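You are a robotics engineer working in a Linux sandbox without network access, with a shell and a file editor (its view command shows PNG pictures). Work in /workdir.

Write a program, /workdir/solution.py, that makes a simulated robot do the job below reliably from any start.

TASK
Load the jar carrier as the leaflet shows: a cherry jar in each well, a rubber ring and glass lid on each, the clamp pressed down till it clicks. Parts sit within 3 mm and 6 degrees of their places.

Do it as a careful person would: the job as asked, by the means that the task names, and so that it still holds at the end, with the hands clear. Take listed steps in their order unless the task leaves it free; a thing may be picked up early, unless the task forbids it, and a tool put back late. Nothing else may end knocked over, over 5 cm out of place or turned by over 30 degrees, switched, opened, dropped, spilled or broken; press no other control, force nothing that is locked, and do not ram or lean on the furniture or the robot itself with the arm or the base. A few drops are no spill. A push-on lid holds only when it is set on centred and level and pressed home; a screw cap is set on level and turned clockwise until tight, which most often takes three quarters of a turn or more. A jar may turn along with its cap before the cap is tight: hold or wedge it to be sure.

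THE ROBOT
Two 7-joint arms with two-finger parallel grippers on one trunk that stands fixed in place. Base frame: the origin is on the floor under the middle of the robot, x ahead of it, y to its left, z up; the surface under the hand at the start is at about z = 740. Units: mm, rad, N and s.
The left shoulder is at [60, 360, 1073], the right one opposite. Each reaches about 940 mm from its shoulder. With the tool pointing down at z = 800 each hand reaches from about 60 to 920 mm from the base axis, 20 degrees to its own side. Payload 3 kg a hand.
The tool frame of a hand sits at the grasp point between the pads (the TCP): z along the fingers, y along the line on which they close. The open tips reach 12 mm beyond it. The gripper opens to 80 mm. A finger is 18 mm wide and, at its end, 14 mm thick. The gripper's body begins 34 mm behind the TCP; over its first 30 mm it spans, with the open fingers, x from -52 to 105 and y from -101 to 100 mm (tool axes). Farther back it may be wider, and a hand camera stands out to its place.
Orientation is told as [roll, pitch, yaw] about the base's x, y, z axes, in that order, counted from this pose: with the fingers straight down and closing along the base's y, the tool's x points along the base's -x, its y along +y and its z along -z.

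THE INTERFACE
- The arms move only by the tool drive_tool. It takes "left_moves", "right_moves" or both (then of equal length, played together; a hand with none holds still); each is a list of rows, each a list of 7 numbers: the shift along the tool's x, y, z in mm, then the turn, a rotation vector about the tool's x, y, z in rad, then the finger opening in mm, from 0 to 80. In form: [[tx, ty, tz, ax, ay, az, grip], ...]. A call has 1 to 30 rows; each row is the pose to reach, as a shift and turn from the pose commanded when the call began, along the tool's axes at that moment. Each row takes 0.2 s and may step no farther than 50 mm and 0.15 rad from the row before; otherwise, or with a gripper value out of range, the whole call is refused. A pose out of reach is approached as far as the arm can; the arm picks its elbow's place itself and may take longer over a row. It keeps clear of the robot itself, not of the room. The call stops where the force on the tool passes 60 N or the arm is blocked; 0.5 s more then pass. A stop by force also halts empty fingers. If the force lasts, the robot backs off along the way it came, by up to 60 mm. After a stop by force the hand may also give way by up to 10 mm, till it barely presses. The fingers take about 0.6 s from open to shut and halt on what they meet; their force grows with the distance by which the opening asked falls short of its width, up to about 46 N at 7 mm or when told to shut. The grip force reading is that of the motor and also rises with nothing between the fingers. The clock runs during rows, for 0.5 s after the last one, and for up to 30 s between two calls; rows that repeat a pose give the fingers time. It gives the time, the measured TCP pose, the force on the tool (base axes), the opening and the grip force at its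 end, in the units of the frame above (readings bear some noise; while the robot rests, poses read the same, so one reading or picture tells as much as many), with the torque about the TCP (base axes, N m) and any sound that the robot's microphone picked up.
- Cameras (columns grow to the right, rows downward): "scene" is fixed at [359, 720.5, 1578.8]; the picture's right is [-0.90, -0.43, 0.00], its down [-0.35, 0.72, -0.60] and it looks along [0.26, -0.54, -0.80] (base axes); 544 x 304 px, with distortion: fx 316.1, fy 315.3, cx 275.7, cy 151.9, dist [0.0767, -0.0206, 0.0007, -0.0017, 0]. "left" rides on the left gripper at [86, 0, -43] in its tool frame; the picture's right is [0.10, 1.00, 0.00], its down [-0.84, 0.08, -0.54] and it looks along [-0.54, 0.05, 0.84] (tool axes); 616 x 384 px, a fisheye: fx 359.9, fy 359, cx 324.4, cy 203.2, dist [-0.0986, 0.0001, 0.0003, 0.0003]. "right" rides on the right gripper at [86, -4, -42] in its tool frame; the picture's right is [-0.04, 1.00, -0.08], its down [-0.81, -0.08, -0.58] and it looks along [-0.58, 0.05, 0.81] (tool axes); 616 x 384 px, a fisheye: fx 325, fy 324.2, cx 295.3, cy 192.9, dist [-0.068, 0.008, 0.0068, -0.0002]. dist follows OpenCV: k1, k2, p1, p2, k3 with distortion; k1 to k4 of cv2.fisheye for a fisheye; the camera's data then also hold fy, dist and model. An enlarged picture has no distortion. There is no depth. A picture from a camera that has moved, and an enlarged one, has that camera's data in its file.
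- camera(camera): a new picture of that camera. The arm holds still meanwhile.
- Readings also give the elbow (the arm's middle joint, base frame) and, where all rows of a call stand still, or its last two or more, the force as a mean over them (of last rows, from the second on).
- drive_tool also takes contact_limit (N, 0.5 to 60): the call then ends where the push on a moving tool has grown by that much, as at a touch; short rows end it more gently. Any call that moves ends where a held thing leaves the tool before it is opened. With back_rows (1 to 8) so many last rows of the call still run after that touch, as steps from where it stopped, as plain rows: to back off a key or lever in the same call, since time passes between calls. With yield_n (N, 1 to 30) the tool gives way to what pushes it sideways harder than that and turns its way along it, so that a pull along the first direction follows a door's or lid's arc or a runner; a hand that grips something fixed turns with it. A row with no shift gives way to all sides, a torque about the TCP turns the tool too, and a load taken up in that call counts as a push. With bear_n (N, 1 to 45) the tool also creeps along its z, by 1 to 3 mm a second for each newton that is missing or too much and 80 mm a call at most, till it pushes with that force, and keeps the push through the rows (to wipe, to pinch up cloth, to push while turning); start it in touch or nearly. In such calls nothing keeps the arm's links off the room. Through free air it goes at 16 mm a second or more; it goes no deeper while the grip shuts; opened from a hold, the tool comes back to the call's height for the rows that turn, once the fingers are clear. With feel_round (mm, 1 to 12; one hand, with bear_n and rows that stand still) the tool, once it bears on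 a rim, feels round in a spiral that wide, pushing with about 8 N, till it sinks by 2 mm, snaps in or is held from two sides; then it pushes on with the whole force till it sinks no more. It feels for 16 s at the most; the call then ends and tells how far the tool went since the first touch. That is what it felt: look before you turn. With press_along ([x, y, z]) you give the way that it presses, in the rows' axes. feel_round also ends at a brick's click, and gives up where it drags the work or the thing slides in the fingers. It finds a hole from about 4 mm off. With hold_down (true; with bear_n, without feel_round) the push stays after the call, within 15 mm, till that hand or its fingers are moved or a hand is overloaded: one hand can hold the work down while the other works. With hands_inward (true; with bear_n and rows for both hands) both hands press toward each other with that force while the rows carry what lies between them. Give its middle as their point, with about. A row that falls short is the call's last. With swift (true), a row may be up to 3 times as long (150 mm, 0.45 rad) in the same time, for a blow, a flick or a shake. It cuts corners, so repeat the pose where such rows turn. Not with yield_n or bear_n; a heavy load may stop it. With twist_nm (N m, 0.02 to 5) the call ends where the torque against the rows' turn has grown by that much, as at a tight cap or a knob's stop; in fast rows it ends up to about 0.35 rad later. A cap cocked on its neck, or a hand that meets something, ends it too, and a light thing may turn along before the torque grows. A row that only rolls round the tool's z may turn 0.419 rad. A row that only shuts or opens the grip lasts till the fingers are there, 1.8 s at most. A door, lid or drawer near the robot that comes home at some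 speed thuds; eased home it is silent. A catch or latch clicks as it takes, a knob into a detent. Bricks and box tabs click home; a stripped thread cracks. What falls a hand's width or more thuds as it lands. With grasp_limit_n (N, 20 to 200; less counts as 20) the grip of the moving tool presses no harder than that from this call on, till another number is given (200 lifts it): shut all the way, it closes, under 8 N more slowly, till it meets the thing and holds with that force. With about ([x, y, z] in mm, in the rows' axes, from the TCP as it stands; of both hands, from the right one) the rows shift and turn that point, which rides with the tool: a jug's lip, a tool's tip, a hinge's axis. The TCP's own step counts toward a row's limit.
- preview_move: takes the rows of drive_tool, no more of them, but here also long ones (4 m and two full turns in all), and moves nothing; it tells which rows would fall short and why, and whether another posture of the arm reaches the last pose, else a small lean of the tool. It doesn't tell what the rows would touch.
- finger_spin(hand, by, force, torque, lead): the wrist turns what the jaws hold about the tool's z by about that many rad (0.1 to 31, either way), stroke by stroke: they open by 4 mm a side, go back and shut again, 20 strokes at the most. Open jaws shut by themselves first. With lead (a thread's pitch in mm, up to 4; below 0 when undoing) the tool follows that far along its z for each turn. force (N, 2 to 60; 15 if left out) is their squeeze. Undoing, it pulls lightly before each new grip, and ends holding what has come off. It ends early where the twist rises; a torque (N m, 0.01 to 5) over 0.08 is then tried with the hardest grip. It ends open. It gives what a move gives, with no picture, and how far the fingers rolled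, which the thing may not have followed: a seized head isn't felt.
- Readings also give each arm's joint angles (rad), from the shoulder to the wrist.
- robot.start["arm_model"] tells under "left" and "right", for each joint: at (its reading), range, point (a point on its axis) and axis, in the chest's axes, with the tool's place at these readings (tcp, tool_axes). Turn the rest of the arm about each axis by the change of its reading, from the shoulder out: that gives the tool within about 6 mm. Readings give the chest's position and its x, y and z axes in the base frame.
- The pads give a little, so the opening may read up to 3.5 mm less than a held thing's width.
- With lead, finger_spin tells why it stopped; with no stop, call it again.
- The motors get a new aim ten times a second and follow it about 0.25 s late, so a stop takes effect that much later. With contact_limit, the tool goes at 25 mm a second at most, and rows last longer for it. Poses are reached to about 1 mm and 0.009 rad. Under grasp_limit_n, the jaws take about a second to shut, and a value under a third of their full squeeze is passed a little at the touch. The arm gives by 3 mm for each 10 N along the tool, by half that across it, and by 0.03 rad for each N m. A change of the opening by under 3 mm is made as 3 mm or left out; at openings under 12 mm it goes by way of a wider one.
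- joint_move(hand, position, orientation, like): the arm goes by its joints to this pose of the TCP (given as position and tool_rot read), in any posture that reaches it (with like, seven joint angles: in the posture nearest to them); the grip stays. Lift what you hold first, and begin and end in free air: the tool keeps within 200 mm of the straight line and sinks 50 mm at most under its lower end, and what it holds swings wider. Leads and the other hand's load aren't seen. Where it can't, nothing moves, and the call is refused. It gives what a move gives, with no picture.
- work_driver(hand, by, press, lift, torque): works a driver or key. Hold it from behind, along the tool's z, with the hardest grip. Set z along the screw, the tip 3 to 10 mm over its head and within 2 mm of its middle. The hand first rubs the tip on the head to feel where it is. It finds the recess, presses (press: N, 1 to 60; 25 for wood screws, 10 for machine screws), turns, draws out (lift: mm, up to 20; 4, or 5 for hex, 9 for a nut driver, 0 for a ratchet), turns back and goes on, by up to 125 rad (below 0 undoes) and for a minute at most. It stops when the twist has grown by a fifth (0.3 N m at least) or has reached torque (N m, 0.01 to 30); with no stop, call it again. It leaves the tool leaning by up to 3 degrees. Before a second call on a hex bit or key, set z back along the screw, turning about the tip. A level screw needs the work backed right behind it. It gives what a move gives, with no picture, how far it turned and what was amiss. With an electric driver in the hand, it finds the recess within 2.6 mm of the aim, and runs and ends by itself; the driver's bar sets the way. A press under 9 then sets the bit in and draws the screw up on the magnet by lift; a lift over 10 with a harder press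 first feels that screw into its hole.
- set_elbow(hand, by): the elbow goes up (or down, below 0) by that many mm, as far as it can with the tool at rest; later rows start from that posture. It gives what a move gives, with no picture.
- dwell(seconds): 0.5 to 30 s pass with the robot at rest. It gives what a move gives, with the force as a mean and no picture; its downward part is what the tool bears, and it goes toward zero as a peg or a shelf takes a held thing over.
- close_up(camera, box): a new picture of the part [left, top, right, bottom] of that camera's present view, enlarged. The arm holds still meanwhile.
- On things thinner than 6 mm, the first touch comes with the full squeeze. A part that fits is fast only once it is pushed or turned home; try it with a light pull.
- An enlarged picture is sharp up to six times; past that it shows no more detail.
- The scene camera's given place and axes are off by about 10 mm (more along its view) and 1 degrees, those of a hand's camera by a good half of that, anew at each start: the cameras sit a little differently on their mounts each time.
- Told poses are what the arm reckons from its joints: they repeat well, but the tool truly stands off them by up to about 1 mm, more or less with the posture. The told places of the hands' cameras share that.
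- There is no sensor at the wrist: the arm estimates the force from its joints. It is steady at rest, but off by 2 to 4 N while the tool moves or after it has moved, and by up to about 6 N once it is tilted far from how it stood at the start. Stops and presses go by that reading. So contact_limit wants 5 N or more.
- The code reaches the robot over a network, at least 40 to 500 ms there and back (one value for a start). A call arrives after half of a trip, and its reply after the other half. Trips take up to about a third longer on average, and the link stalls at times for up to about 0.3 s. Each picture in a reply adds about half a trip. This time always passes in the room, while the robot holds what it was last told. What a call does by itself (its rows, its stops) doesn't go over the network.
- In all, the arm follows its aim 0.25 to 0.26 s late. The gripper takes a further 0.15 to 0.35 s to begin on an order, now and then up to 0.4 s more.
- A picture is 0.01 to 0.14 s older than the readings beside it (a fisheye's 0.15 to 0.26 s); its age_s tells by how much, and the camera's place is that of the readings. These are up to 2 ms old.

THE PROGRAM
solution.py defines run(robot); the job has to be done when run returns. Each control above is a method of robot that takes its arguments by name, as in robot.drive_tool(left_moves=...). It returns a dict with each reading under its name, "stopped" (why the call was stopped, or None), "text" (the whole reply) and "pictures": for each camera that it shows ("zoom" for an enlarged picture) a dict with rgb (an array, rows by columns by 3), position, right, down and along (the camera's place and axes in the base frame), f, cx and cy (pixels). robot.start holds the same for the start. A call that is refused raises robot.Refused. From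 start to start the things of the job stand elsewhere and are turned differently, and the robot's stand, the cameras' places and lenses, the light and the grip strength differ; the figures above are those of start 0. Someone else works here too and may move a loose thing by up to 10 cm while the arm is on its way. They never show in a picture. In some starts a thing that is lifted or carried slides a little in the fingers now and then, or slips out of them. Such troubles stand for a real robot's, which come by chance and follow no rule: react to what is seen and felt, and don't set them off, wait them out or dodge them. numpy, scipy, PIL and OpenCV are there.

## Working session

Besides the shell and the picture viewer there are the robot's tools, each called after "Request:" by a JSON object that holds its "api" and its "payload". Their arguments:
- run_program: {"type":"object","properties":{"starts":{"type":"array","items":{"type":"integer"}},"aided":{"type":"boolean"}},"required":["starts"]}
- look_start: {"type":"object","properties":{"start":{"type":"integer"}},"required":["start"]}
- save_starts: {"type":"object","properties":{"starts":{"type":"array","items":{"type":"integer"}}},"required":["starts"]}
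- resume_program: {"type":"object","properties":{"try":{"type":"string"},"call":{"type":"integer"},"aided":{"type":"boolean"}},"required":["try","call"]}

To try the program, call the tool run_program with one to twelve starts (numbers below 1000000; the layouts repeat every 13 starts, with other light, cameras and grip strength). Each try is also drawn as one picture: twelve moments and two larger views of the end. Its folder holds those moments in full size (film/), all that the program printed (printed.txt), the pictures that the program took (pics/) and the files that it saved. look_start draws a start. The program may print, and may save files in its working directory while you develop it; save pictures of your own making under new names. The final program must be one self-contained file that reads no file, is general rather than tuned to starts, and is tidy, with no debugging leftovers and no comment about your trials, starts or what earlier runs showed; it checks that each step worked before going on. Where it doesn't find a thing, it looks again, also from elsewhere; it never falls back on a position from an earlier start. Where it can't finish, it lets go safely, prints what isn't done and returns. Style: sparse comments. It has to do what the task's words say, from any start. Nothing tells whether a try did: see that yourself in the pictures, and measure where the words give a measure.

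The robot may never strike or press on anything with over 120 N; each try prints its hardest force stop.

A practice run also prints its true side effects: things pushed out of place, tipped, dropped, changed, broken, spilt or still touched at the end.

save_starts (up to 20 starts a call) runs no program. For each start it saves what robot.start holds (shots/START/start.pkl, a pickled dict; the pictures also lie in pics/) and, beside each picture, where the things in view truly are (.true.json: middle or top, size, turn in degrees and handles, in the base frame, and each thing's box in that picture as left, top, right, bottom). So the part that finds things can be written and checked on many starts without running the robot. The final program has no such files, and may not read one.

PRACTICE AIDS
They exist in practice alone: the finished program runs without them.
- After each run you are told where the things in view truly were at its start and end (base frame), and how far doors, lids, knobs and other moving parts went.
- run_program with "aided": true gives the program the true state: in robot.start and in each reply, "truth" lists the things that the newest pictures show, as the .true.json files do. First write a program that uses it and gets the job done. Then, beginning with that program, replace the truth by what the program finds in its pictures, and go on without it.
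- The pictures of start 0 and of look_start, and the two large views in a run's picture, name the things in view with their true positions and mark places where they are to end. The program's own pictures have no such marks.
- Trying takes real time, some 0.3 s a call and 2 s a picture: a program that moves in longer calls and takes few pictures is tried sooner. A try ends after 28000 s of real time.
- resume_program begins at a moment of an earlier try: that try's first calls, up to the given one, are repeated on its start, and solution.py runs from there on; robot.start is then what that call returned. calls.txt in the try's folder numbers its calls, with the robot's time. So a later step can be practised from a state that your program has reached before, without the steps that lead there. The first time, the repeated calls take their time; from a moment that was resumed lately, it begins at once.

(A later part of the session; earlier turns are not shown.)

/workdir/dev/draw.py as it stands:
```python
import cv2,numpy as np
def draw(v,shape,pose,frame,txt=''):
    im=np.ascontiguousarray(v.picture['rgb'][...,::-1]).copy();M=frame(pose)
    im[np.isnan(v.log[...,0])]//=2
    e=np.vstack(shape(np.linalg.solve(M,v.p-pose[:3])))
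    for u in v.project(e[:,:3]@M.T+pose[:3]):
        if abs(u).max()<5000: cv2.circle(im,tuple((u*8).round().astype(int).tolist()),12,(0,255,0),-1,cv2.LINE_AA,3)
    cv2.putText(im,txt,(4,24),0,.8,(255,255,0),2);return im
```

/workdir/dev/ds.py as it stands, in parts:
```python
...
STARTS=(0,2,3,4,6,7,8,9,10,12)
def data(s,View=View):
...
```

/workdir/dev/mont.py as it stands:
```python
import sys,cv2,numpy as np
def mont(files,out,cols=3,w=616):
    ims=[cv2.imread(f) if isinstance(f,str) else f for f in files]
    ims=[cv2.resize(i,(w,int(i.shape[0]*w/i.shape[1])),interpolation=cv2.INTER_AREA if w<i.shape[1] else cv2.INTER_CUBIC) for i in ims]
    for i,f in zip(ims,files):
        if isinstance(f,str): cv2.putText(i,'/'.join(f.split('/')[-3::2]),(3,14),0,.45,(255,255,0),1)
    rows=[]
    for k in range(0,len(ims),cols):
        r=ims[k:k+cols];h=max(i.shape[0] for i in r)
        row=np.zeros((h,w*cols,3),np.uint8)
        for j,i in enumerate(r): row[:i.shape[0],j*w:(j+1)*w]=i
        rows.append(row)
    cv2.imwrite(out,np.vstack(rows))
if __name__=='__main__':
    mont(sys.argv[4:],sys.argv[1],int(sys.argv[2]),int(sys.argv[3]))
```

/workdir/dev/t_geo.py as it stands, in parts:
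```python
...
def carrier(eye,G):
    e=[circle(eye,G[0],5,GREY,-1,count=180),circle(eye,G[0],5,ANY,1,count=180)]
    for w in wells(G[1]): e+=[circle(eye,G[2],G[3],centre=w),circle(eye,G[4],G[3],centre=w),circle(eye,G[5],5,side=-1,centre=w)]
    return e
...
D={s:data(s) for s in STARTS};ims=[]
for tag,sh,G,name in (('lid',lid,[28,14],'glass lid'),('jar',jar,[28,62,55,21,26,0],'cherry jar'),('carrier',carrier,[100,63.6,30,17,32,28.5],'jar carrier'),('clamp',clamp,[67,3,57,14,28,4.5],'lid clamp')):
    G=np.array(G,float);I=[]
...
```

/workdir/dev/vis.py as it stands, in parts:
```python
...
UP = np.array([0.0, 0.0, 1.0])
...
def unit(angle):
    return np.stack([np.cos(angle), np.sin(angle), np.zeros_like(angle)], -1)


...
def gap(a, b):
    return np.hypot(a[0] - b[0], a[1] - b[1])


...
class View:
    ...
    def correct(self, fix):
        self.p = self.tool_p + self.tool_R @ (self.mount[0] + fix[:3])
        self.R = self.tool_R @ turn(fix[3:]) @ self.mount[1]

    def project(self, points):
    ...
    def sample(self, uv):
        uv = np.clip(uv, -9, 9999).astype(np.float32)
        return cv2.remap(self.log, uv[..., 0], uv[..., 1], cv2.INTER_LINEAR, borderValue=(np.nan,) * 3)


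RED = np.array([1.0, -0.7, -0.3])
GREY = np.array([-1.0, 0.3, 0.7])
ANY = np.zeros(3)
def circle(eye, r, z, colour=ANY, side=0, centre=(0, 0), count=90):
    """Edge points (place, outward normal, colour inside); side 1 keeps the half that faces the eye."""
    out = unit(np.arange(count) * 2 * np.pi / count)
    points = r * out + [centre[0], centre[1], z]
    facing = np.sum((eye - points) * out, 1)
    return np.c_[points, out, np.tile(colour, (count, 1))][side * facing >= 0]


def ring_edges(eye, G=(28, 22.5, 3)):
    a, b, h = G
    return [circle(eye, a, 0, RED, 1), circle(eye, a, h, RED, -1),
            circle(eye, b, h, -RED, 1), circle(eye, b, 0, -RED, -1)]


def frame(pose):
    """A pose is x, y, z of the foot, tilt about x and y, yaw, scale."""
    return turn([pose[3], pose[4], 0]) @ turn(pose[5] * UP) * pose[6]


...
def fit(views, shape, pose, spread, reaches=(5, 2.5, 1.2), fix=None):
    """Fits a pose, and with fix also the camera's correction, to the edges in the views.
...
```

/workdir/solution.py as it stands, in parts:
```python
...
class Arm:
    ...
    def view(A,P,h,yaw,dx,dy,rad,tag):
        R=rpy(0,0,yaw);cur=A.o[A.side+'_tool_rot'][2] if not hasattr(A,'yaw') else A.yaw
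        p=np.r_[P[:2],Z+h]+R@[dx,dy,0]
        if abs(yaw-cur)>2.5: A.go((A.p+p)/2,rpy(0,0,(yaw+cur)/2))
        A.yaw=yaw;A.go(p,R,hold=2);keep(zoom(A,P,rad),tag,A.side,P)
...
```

View /workdir/pics/a.png

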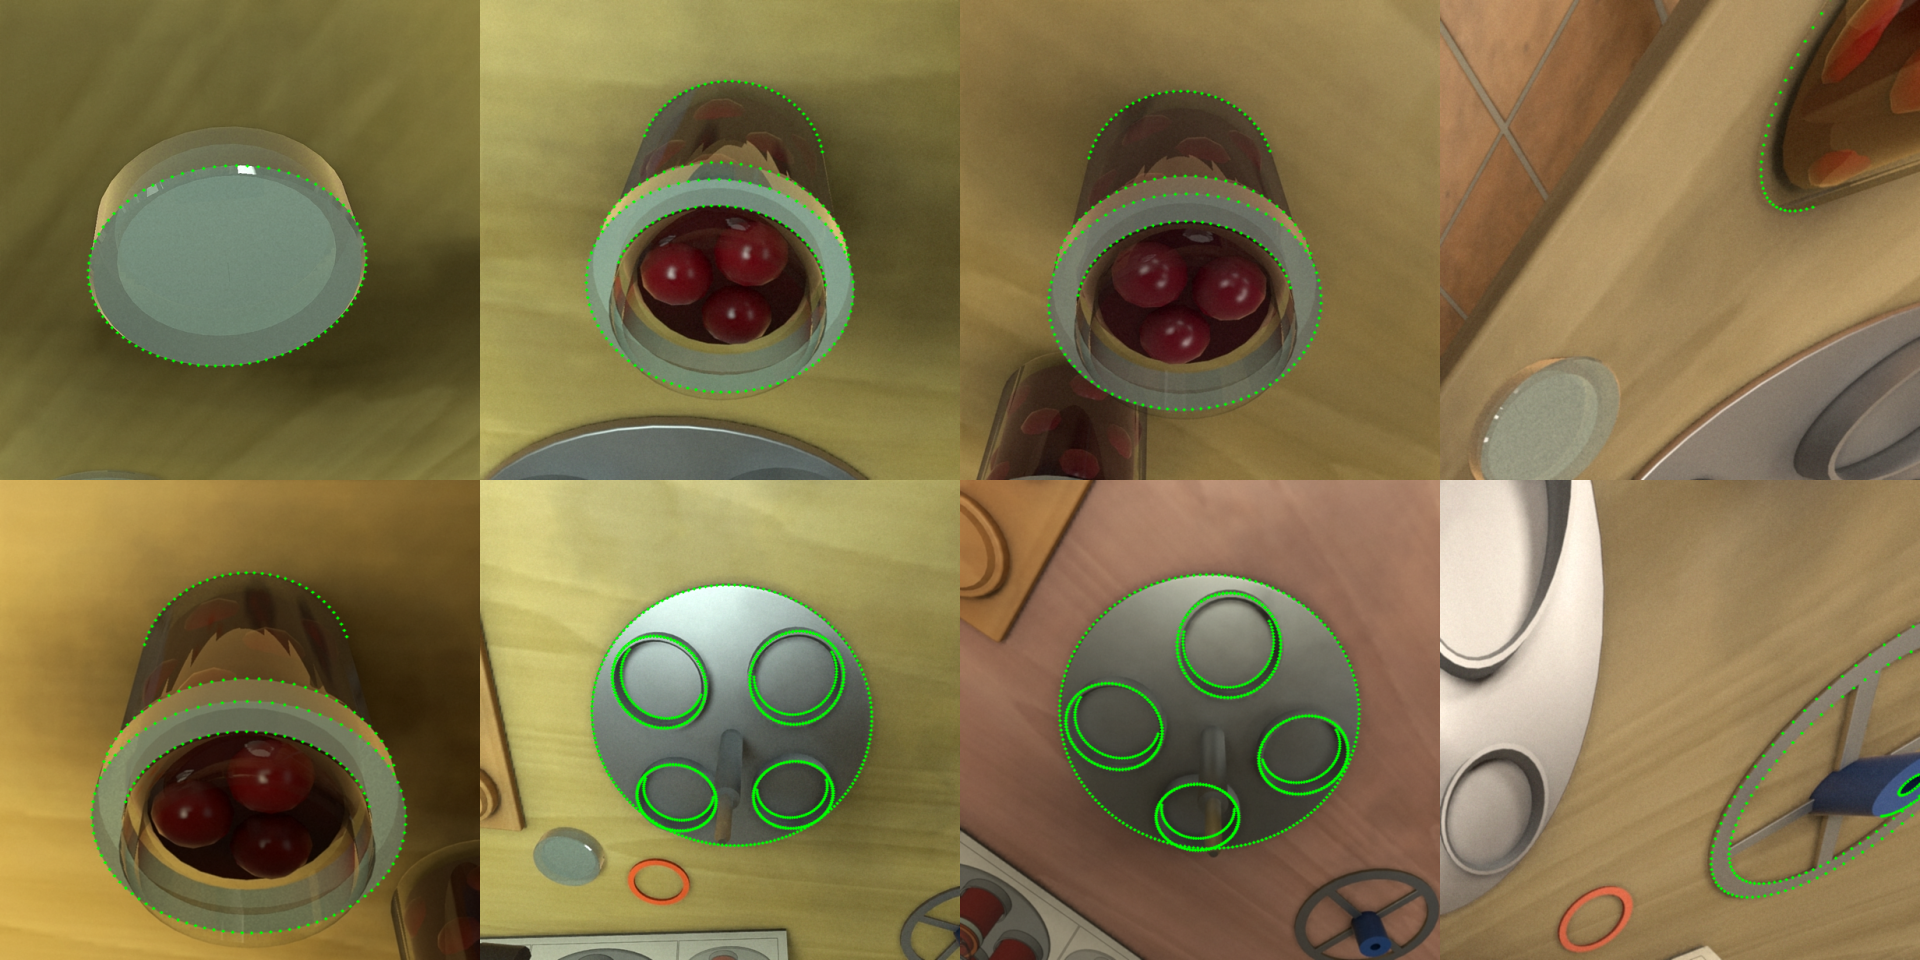

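```bash
cd /workdir/dev; cat > t_car.py <<'E'
from ds import *
from mont import mont
import warnings;warnings.simplefilter('ignore')
def plate(eye): return [circle(eye,99.5,5,GREY,-1,count=180),circle(eye,100,0,GREY,1,count=180)]
I=[]
for s in STARTS:
    out,T,sc,Z=data(s);t=[t for t in T if t['name']=='jar carrier'][0]
    V=[o['v'] for o in out if o['tag']=='carrier' and o['cal']]
    if V and s!=6:
        sh=lambda e:[circle(e,30,16,centre=62.3*w) for w in unit(np.pi/4+np.arange(4)*np.pi/2)]+plate(e)
        p=fit(V,sh,np.r_[t['centre'][:2],Z,0,0,np.radians(t['yaw']),sc],[5,5,0,0,0,.05,0],(2.5,1.2))[0]
        I+=[(v,p) for v in V]
def resp(r,z,side,Rw):
    o=[]
    for v,p in I[::2]:
        M=frame(p);eye=np.linalg.solve(M,v.p-p[:3])
        e=np.vstack([circle(eye,r,z,side=side,centre=Rw*w,count=40) for w in unit(np.pi/4+np.arange(4)*np.pi/2)])
        P=e[:,:3]@M.T+p[:3];N=e[:,3:6]@M.T
        a=v.sample(v.project(np.stack([P-.25*N,P+.25*N])));o.append(np.nanmean(np.linalg.norm(a[0]-a[1],axis=1)))
    return np.mean(o)
ims=[]
for Rw,r0 in ((62,24),(0,94)):
  for side in(1,-1):
    A=np.array([[resp(r,z,side,Rw) for r in np.arange(r0,r0+12,.4)] for z in np.arange(20,-2,-.5)])
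    from scipy.ndimage import maximum_filter
    print(Rw,side,[(round(r0+j*.4,1),20-i*.5,round(float(A[i,j]),2)) for i,j in np.argwhere((A==maximum_filter(A,5))&(A>.3*A.max())).tolist()])
    ims.append(cv2.applyColorMap((A/A.max()*255).astype('u1'),cv2.COLORMAP_JET))
print([(R,round(max(resp(r,z,0,R) for r in (29.6,30,30.4) for z in (15,15.5,16,16.5,17)).item(),3)) for R in (61.5,62,62.5,63,63.6)])
mont(ims,'../pics/a.png',4,240)
v,p=I[4];u=v.project(p[:3]).astype(int);cv2.imwrite('../pics/b.png',cv2.resize(v.picture['rgb'][u[1]-210:u[1]+200,u[0]-230:u[0]+230,::-1],None,fx=2,fy=2))
E
python t_car.py
```

```text
62 1 [(28.4, 17.0, 0.16), (28.0, 15.5, 0.16), (29.6, 14.5, 0.15), (27.6, 13.5, 0.15), (29.2, 13.0, 0.14), (30.0, 4.0, 0.1), (24.8, 0.5, 0.12), (28.4, -1.0, 0.1), (24.4, -1.5, 0.12)]
62 -1 [(29.6, 16.5, 0.13), (26.0, 7.5, 0.09), (28.4, 2.0, 0.08)]
0 1 [(100.0, 9.5, 0.37), (99.6, 6.5, 0.36)]
0 -1 [(99.6, 4.5, 0.11)]
[(61.5, 0.131), (62, 0.128), (62.5, 0.119), (63, 0.106), (63.6, 0.093)]
```

View /workdir/pics/b.png

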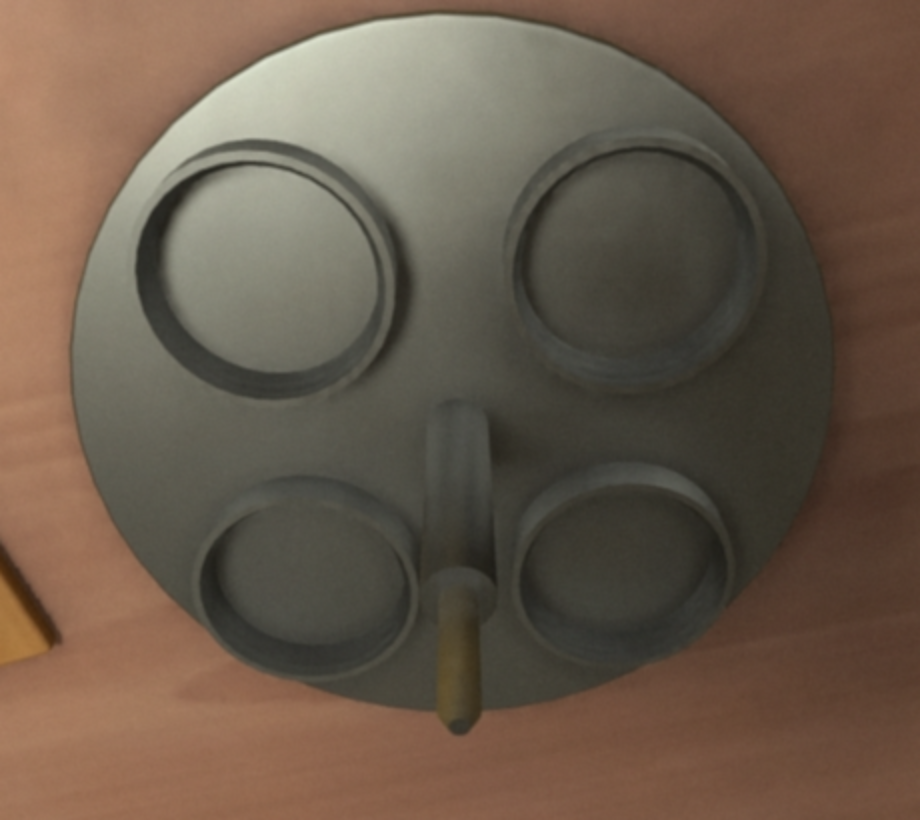

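```bash
cd /workdir/dev; sed -i 's/^def plate.*/def plate(eye): return [circle(eye,99.2,5,GREY,count=180)]/; s/sh=lambda e:\[circle(e,30,16,centre=62.3\*w)/sh=lambda e:[circle(e,29.5,16.5,centre=62*w,count=30)/' t_car.py; python t_car.py
```

```text
62 1 [(28.8, 20.0, 0.18), (30.8, 17.5, 0.11), (28.4, 17.0, 0.19), (30.4, 4.5, 0.12)]
62 -1 [(28.4, 18.5, 0.15), (26.8, 5.5, 0.1)]
0 1 [(100.0, 17.0, 0.37), (99.6, 12.5, 0.41), (99.2, 7.5, 0.46), (98.8, 3.0, 0.48), (98.4, -0.5, 0.45)]
0 -1 [(98.8, 6.0, 0.12)]
[(61.5, 0.115), (62, 0.107), (62.5, 0.104), (63, 0.099), (63.6, 0.09)]
```

View /workdir/pics/a.png

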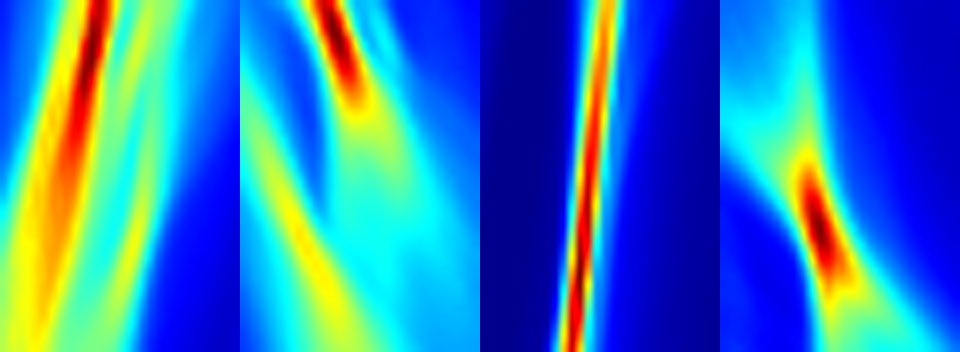

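```bash
cd /workdir/dev; python - <<'E'
s=open('t_geo.py').read()
s=s.replace("e=[circle(eye,G[0],5,GREY,-1,count=180),circle(eye,G[0],5,ANY,1,count=180)]","e=[circle(eye,G[0],5,GREY,count=180)]")
s=s.replace("circle(eye,G[5],5,side=-1,centre=w)]","circle(eye,G[5],5,side=-1,centre=w),circle(eye,G[6],5,side=1,centre=w)]")
s=s.replace("('lid',lid,[28,14],'glass lid'),('jar',jar,[28,62,55,21,26,0],'cherry jar'),","('ring',ring_edges,[28,22.5,3],'rubber ring'),").replace("[100,63.6,30,17,32,28.5]","[98.9,62,28.5,19,30.7,27,30.6]").replace("for s in STARTS:\n        out","for s in set(STARTS)-{6}:\n        out").replace("(1,5)","(1,5,9,14)")
open('t_geo.py','w').write(s)
E
python t_geo.py
```

```text
ring [27.98 22.58  2.5 ] rms [0.44 0.54] 1.092790489362642 q [1.   1.   1.   1.   1.   1.   0.98 1.   1.   1.   1.   1.   1.   1.   1.   1.   1.  ]
carrier [99.11 61.71 28.69 17.76 30.82 26.92 30.53] rms [0.44 0.8 ] 1.5438624336709381 q [0.72 0.77 0.75 0.53 0.61 0.64 0.61 0.6  0.54 0.72 0.63 0.59 0.74 0.79 0.75 0.71 0.74 0.7  0.68 0.64 0.66 0.62 0.63 0.59]
clamp [66.9   3.14 56.65 13.74 28.12  4.38] rms [0.62 0.81] 1.4102031289384058 q [0.74 0.98 0.87 0.98 0.98 0.98]
```

```bash
cd /workdir/dev; python - <<'E'
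s=open('vis.py').read()
a=s.index('def ring_edges');b=s.index('def frame')
s=s[:a]+'''def ring_edges(eye):
    return [circle(eye, 28, 0, RED, 1), circle(eye, 28, 2.7, RED, -1),
            circle(eye, 22.6, 2.7, -RED, 1), circle(eye, 22.6, 0, -RED, -1)]


def lid_edges(eye):
    return [circle(eye, 27.8, 13.9, GREY, count=140)]


def jar_edges(eye):
    return [circle(eye, 28, 62), circle(eye, 28, 55, side=1), circle(eye, 22.3, 62, side=1),
            circle(eye, 25.9, 3.2, side=1)]


def carrier_edges(eye):
    edges = [circle(eye, 99.1, 5, GREY, count=300)]
    for well in WELLS:
        edges += [circle(eye, 28.6, 18, centre=well, count=60), circle(eye, 26.9, 5, ANY, -1, well, 40),
                  circle(eye, 30.5, 5, ANY, 1, well, 40)]
    return edges


def clamp_edges(eye):
    edges = [circle(eye, 66.9, 3, count=120), circle(eye, 56.7, 3, count=120), circle(eye, 13.75, 28, count=60)]
    for spoke in unit(np.arange(4) * np.pi / 2):
        for out in (np.cross(UP, spoke), np.cross(spoke, UP)):
            edges += [np.r_[r * spoke + 4 * out + 3 * UP, out, ANY] for r in range(22, 55, 2)]
    return edges


WELLS = 61.8 * unit(np.pi / 4 + np.arange(4) * np.pi / 2)
'''+s[b:]
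s+='''

def grid(centre, half_x, half_y):
    x, y = np.mgrid[-half_x:half_x:CELL, -half_y:half_y:CELL]
    return np.stack([x + centre[0], y + centre[1], 0 * x], -1)


CELL = 2.5
LOOKS = {  # height, colour, radii that show the colour, radii that must not
    "ring": (2, RED, [25.5], [16, 35]),
    "lid": (14, GREY, [8, 20], [38]),
    "jar": (62, RED, [0], [25.5]),
    "clamp": (22, GREY, [4], [27]),
    "carrier": (5, GREY, [35, 88], [114]),
}


def likeness(view, kind, ground, table, scale):
    """How much each ground cell looks like the middle of a part, going by colour all round it."""
    height, colour, inside, outside = LOOKS[kind]
    top = view.sample(view.project(ground + (table + height * scale) * UP)) @ colour.astype(np.float32)
    full = cv2.blur(top, (9, 9)) if kind == "jar" else cv2.dilate(top, None) if kind == "ring" else top
    bare = cv2.erode(top, None) if kind == "jar" else top
    pad, (rows, cols) = 52, top.shape
    full, bare = (np.pad(a, pad, constant_values=np.nan) for a in (full, bare))

    def at(image, offset):
        i, j = pad + np.round(offset[:2] * scale / CELL).astype(int)
        return image[i:i + rows, j:j + cols]

    contrast = [np.min([at(full, r * u) for r in inside], 0) - np.max([at(bare, r * u) for r in outside], 0)
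                for u in unit(np.arange(16) * np.pi / 8)]
    unseen = np.isnan(contrast).sum(0) > 2
    return np.where(unseen, np.nan, np.maximum(np.sort(contrast, 0)[3], 0))


def peaks(score, ground, count, apart=45):
    score = cv2.GaussianBlur(np.nan_to_num(score), (0, 0), 1.0)
    found = []
    while len(found) < count and score.max() > 0.02:
        best = np.unravel_index(score.argmax(), score.shape)
        found.append((ground[best], score[best]))
        score[np.linalg.norm(ground - ground[best], axis=2) < apart] = 0
    return found


def spot(views, kind, ground, table, scale, count):
    """Likely places of a kind of part, best first, as several views agree on them."""
    maps = np.array([likeness(view, kind, ground, table, scale) for view in views])
    slack = cv2.getStructuringElement(cv2.MORPH_ELLIPSE, (9, 9))
    total = sum(cv2.GaussianBlur(cv2.dilate(np.nan_to_num(m), slack), (0, 0), 2.5) for m in maps)
    return peaks(total / (cv2.GaussianBlur(np.isfinite(maps).sum(0).astype(np.float32), (0, 0), 8) + 0.5), ground, count)
'''
open('vis.py','w').write(s)
E
cat > t_det.py <<'E'
from ds import *
import time
N={'ring':'rubber ring','lid':'glass lid','jar':'cherry jar','clamp':'lid clamp','carrier':'jar carrier'}
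G=grid((640,180),460,780)
for s in STARTS:
    out,T,sc,Z=data(s);V=[o['v'] for o in out if o['tag']=='survey'];[v.correct(np.zeros(6)) for v in V];t0=time.time();L=''
    for k in N:
        P=[t['centre'] for t in T if t['name']==N[k]];f=spot(V,k,G,740,1,len(P)+1)
        L+=k[:4]+' '+' '.join('%.2f/%d'%(q,min(gap(p,x) for x in P)) for p,q in f)+' | '
    print(s,L,round(time.time()-t0))
E
python t_det.py
```

```text
0 ring 0.27/12 0.20/13 0.19/8 0.11/13 | lid 0.26/4 0.22/4 0.19/4 0.17/2 0.07/384 | jar 0.13/783 0.11/783 0.10/790 0.10/802 0.09/822 | clam 0.52/9 0.25/37 | carr 0.24/1 |  2
2 ring 0.28/8 0.23/11 0.18/12 0.11/17 | lid 0.23/9 0.22/10 0.22/13 0.21/7 0.07/373 | jar 0.17/899 0.12/927 0.06/937 0.05/908 | clam 0.76/5 0.22/51 | carr 0.26/11 0.02/52 |  1
3 ring 0.33/3 0.30/6 0.26/5 0.16/12 | lid 0.28/5 0.28/6 0.28/3 0.26/8 0.10/583 | jar 0.17/519 0.15/267 0.14/601 0.13/540 0.12/637 | clam 0.65/12 0.30/222 | carr 0.30/8 |  1
4 ring 0.18/7 0.18/5 0.15/6 0.10/7 | lid 0.46/5 0.43/3 0.40/2 0.39/3 0.12/483 | jar 0.15/306 0.14/352 0.12/791 0.10/269 0.09/937 | clam 0.95/6 0.35/62 | carr 0.54/6 |  1
6 ring 0.26/0 0.22/2 0.21/1 0.19/1 0.03/312 | lid 0.30/1 0.27/2 0.27/2 0.25/2 0.11/427 | jar 0.11/874 0.10/878 0.10/886 0.09/900 0.09/874 | clam 0.77/3 0.19/231 | carr 0.26/1 |  1
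7 ring 0.20/9 0.19/12 0.14/13 0.13/10 | lid 0.33/8 0.28/9 0.26/11 0.25/10 0.13/584 | jar 0.16/821 0.15/828 0.14/854 0.12/838 0.07/818 | clam 0.50/15 0.30/60 | carr 0.31/13 0.04/54 |  1
8 ring 0.21/4 0.18/3 0.14/2 0.12/4 | lid 0.28/6 0.28/3 0.24/5 0.21/6 0.07/426 | jar 0.09/838 0.09/841 0.08/850 0.08/864 0.07/837 | clam 0.78/3 0.20/653 | carr 0.27/4 |  1
9 ring 0.17/7 0.16/4 0.09/15 0.07/14 0.03/31 | lid 0.27/8 0.26/4 0.24/5 0.17/4 0.12/589 | jar 0.26/297 0.18/373 0.12/789 0.11/633 0.11/783 | clam 0.73/4 0.31/292 | carr 0.29/4 0.04/41 |  1
10 ring 0.22/3 0.19/2 0.18/2 0.16/4 | lid 0.25/1 0.22/1 0.21/3 0.18/5 0.07/351 | jar 0.14/755 0.12/696 0.11/696 0.08/700 0.05/690 | clam 0.49/6 0.14/348 | carr 0.22/4 |  1
12 ring 0.26/2 0.16/9 0.15/0 0.10/6 | lid 0.21/3 0.21/1 0.17/1 0.17/6 0.10/585 | jar 0.13/866 0.10/880 0.08/939 0.02/894 | clam 0.82/5 0.24/208 | carr 0.28/6 0.03/46 |  2
```

```bash
cd /workdir && ls dev runs | head -80 && cat dev/vis.py
```

```text
dev:
base.py
draw.py
ds.py
fix.pkl
layouts.py
mont.py
t_cal.py
t_car.py
t_det.py
t_geo.py
t_mos.py
util.py
vis.py

runs:
002_start1
003_start1
004_start1
005_start1
006_start1
007_start1
008_start1
009_start0
009_start10
009_start11
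009_start12
009_start2
009_start3
009_start4
009_start5
009_start6
009_start7
009_start8
009_start9
import cv2
import numpy as np
from scipy.optimize import least_squares
from scipy.spatial.transform import Rotation

UP = np.array([0.0, 0.0, 1.0])


def turn(vector):
    return Rotation.from_rotvec(vector).as_matrix()


def unit(angle):
    return np.stack([np.cos(angle), np.sin(angle), np.zeros_like(angle)], -1)


def wrap(angle, period=2 * np.pi):
    return (angle + period / 2) % period - period / 2


def gap(a, b):
    return np.hypot(a[0] - b[0], a[1] - b[1])


def camera_axes(picture):
    return Rotation.from_matrix(np.array([picture["right"], picture["down"], picture["along"]]).T).as_matrix()


class View:
    """A picture with the poses of its camera and tool; fix corrects the camera's told mount."""

    def __init__(self, picture, mount, fix):
        self.picture, self.mount = picture, mount
        self.tool_R = camera_axes(picture) @ mount[1].T
        self.tool_p = picture["position"] - self.tool_R @ mount[0]
        self.correct(fix)
        rgb = cv2.GaussianBlur(np.asarray(picture["rgb"], np.float32), (0, 0), 1.0)
        self.log = np.log(rgb + 12)

    def correct(self, fix):
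        self.p = self.tool_p + self.tool_R @ (self.mount[0] + fix[:3])
        self.R = self.tool_R @ turn(fix[3:]) @ self.mount[1]

    def project(self, points):
        c = self.picture
        x, y, z = np.moveaxis((points - self.p) @ self.R, -1, 0)
        if c.get("model") == "fisheye":
            r = np.hypot(x, y) + 1e-9
            t = np.arctan2(r, z)
            bent = t * (1 + sum(k * t ** (2 * i + 2) for i, k in enumerate(c["dist"])))
            k = np.where(t < 1.0, bent, 9.0) / r
        else:
            k = 1 / np.maximum(z, 1e-3)
        return np.stack([c["cx"] + c["f"] * k * x, c["cy"] + c.get("fy", c["f"]) * k * y], -1)

    def sample(self, uv):
        uv = np.clip(uv, -9, 9999).astype(np.float32)
        return cv2.remap(self.log, uv[..., 0], uv[..., 1], cv2.INTER_LINEAR, borderValue=(np.nan,) * 3)


RED = np.array([1.0, -0.7, -0.3])
GREY = np.array([-1.0, 0.3, 0.7])
ANY = np.zeros(3)


def circle(eye, r, z, colour=ANY, side=0, centre=(0, 0), count=90):
    """Edge points (place, outward normal, colour inside); side 1 keeps the half that faces the eye."""
    out = unit(np.arange(count) * 2 * np.pi / count)
    points = r * out + [centre[0], centre[1], z]
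    facing = np.sum((eye - points) * out, 1)
    return np.c_[points, out, np.tile(colour, (count, 1))][side * facing >= 0]


def ring_edges(eye):
    return [circle(eye, 28, 0, RED, 1), circle(eye, 28, 2.7, RED, -1),
            circle(eye, 22.6, 2.7, -RED, 1), circle(eye, 22.6, 0, -RED, -1)]


def lid_edges(eye):
    return [circle(eye, 27.8, 13.9, GREY, count=140)]


def jar_edges(eye):
    return [circle(eye, 28, 62), circle(eye, 28, 55, side=1), circle(eye, 22.3, 62, side=1),
            circle(eye, 25.9, 3.2, side=1)]


def carrier_edges(eye):
    edges = [circle(eye, 99.1, 5, GREY, count=300)]
    for well in WELLS:
        edges += [circle(eye, 28.6, 18, centre=well, count=60), circle(eye, 26.9, 5, ANY, -1, well, 40),
                  circle(eye, 30.5, 5, ANY, 1, well, 40)]
    return edges


def clamp_edges(eye):
    edges = [circle(eye, 66.9, 3, count=120), circle(eye, 56.7, 3, count=120), circle(eye, 13.75, 28, count=60)]
    for spoke in unit(np.arange(4) * np.pi / 2):
        for out in (np.cross(UP, spoke), np.cross(spoke, UP)):
            edges += [np.r_[r * spoke + 4 * out + 3 * UP, out, ANY] for r in range(22, 55, 2)]
    return edges


WELLS = 61.8 * unit(np.pi / 4 + np.arange(4) * np.pi / 2)
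def frame(pose):
    """A pose is x, y, z of the foot, tilt about x and y, yaw, scale."""
    return turn([pose[3], pose[4], 0]) @ turn(pose[5] * UP) * pose[6]


def trace(view, shape, pose, reach):
    """Looks for each edge point within reach mm of where the pose puts it."""
    M = frame(pose)
    edges = np.vstack(shape(np.linalg.solve(M, view.p - pose[:3])))
    points, out = edges[:, :3] @ M.T + pose[:3], edges[:, 3:6] @ M.T
    uv = view.project(points)
    along = view.project(points + np.cross(M[:, 2], out) * 0.1) - uv
    normal = along[:, ::-1] * [1, -1] / (np.linalg.norm(along, axis=1, keepdims=True) + 1e-9)
    normal *= np.sign(np.sum(normal * (view.project(points + out * 0.1) - uv), 1))[:, None]
    per_mm = view.picture["f"] / np.linalg.norm(points.mean(0) - view.p)
    n = max(3, int(reach * per_mm))
    steps = np.arange(-n - 2, n + 3)
    line = uv[:, None] + steps[:, None] * normal[:, None]
    across = normal[:, None, ::-1] * [1, -1]
    profile = sum(view.sample(line + k * across) for k in (-2, 0, 2)) / 3
    slope = profile[:, :-2] - profile[:, 2:]
    signed = np.einsum("nkc,nc->nk", slope, edges[:, 6:])
    response = np.where(edges[:, 6:].any(1)[:, None], signed, np.linalg.norm(slope, axis=2) / 2)
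    seen = np.isfinite(response[:, n - 1:n + 4]).all(1)
    response = np.nan_to_num(response)
    best = np.argmax(response[:, 1:-1] * np.exp(-(steps[2:-2] / n) ** 2), 1) + 1
    a, b, c = (response[np.arange(len(best)), best + k] for k in (-1, 0, 1))
    offset = best - n - 1 + np.clip((c - a) / (2 * np.maximum(2 * b - a - c, 1e-6)), -1, 1)
    strong = seen & (b > 0.02)
    return edges[strong, :3], (uv + offset[:, None] * normal)[strong], normal[strong] / per_mm, seen.sum(), len(seen)


def fit(views, shape, pose, spread, reaches=(5, 2.5, 1.2), fix=None):
    """Fits a pose, and with fix also the camera's correction, to the edges in the views.
    Gives the pose, the share of the visible edge points that agree, and the correction."""
    start = np.r_[pose, [] if fix is None else fix]
    spread = np.asarray(spread, float)
    free = np.flatnonzero(spread)
    x = start.copy()

    def errors(values):
        x[free] = start[free] + values * spread[free]
        M = frame(x)
        parts = []
        for view, (model, uv, normal, _, _) in zip(views, traces):
            if fix is not None:
                view.correct(x[7:])
            parts.append(np.sum((view.project(model @ M.T + x[:3]) - uv) * normal, 1))
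        return np.concatenate(parts)

    values = np.zeros(len(free))
    for reach in reaches:
        traces = [trace(view, shape, x[:7], reach) for view in views]
        values = least_squares(lambda v: np.r_[errors(v), 0.3 * v], values, loss="cauchy",
                               f_scale=reach / 6, max_nfev=25).x
        error = errors(values)
    seen = max(sum(t[3] for t in traces), 0.25 * sum(t[4] for t in traces))
    return x[:7], np.sum(np.abs(error) < 0.45) / seen, x[7:]


def grid(centre, half_x, half_y):
    x, y = np.mgrid[-half_x:half_x:CELL, -half_y:half_y:CELL]
    return np.stack([x + centre[0], y + centre[1], 0 * x], -1)


CELL = 2.5
LOOKS = {  # height, colour, radii that show the colour, radii that must not
    "ring": (2, RED, [25.5], [16, 35]),
    "lid": (14, GREY, [8, 20], [38]),
    "jar": (62, RED, [0], [25.5]),
    "clamp": (22, GREY, [4], [27]),
    "carrier": (5, GREY, [35, 88], [114]),
}


def likeness(view, kind, ground, table, scale):
    """How much each ground cell looks like the middle of a part, going by colour all round it."""
    height, colour, inside, outside = LOOKS[kind]
    top = view.sample(view.project(ground + (table + height * scale) * UP)) @ colour.astype(np.float32)
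    full = cv2.blur(top, (9, 9)) if kind == "jar" else cv2.dilate(top, None) if kind == "ring" else top
    bare = cv2.erode(top, None) if kind == "jar" else top
    pad, (rows, cols) = 52, top.shape
    full, bare = (np.pad(a, pad, constant_values=np.nan) for a in (full, bare))

    def at(image, offset):
        i, j = pad + np.round(offset[:2] * scale / CELL).astype(int)
        return image[i:i + rows, j:j + cols]

    contrast = [np.min([at(full, r * u) for r in inside], 0) - np.max([at(bare, r * u) for r in outside], 0)
                for u in unit(np.arange(16) * np.pi / 8)]
    unseen = np.isnan(contrast).sum(0) > 2
    return np.where(unseen, np.nan, np.maximum(np.sort(contrast, 0)[3], 0))


def peaks(score, ground, count, apart=45):
    score = cv2.GaussianBlur(np.nan_to_num(score), (0, 0), 1.0)
    found = []
    while len(found) < count and score.max() > 0.02:
        best = np.unravel_index(score.argmax(), score.shape)
        found.append((ground[best], score[best]))
        score[np.linalg.norm(ground - ground[best], axis=2) < apart] = 0
    return found


def spot(views, kind, ground, table, scale, count):
    """Likely places of a kind of part, best first, as several views agree on them."""
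    maps = np.array([likeness(view, kind, ground, table, scale) for view in views])
    slack = cv2.getStructuringElement(cv2.MORPH_ELLIPSE, (9, 9))
    total = sum(cv2.GaussianBlur(cv2.dilate(np.nan_to_num(m), slack), (0, 0), 2.5) for m in maps)
    return peaks(total / (cv2.GaussianBlur(np.isfinite(maps).sum(0).astype(np.float32), (0, 0), 8) + 0.5), ground, count)
```

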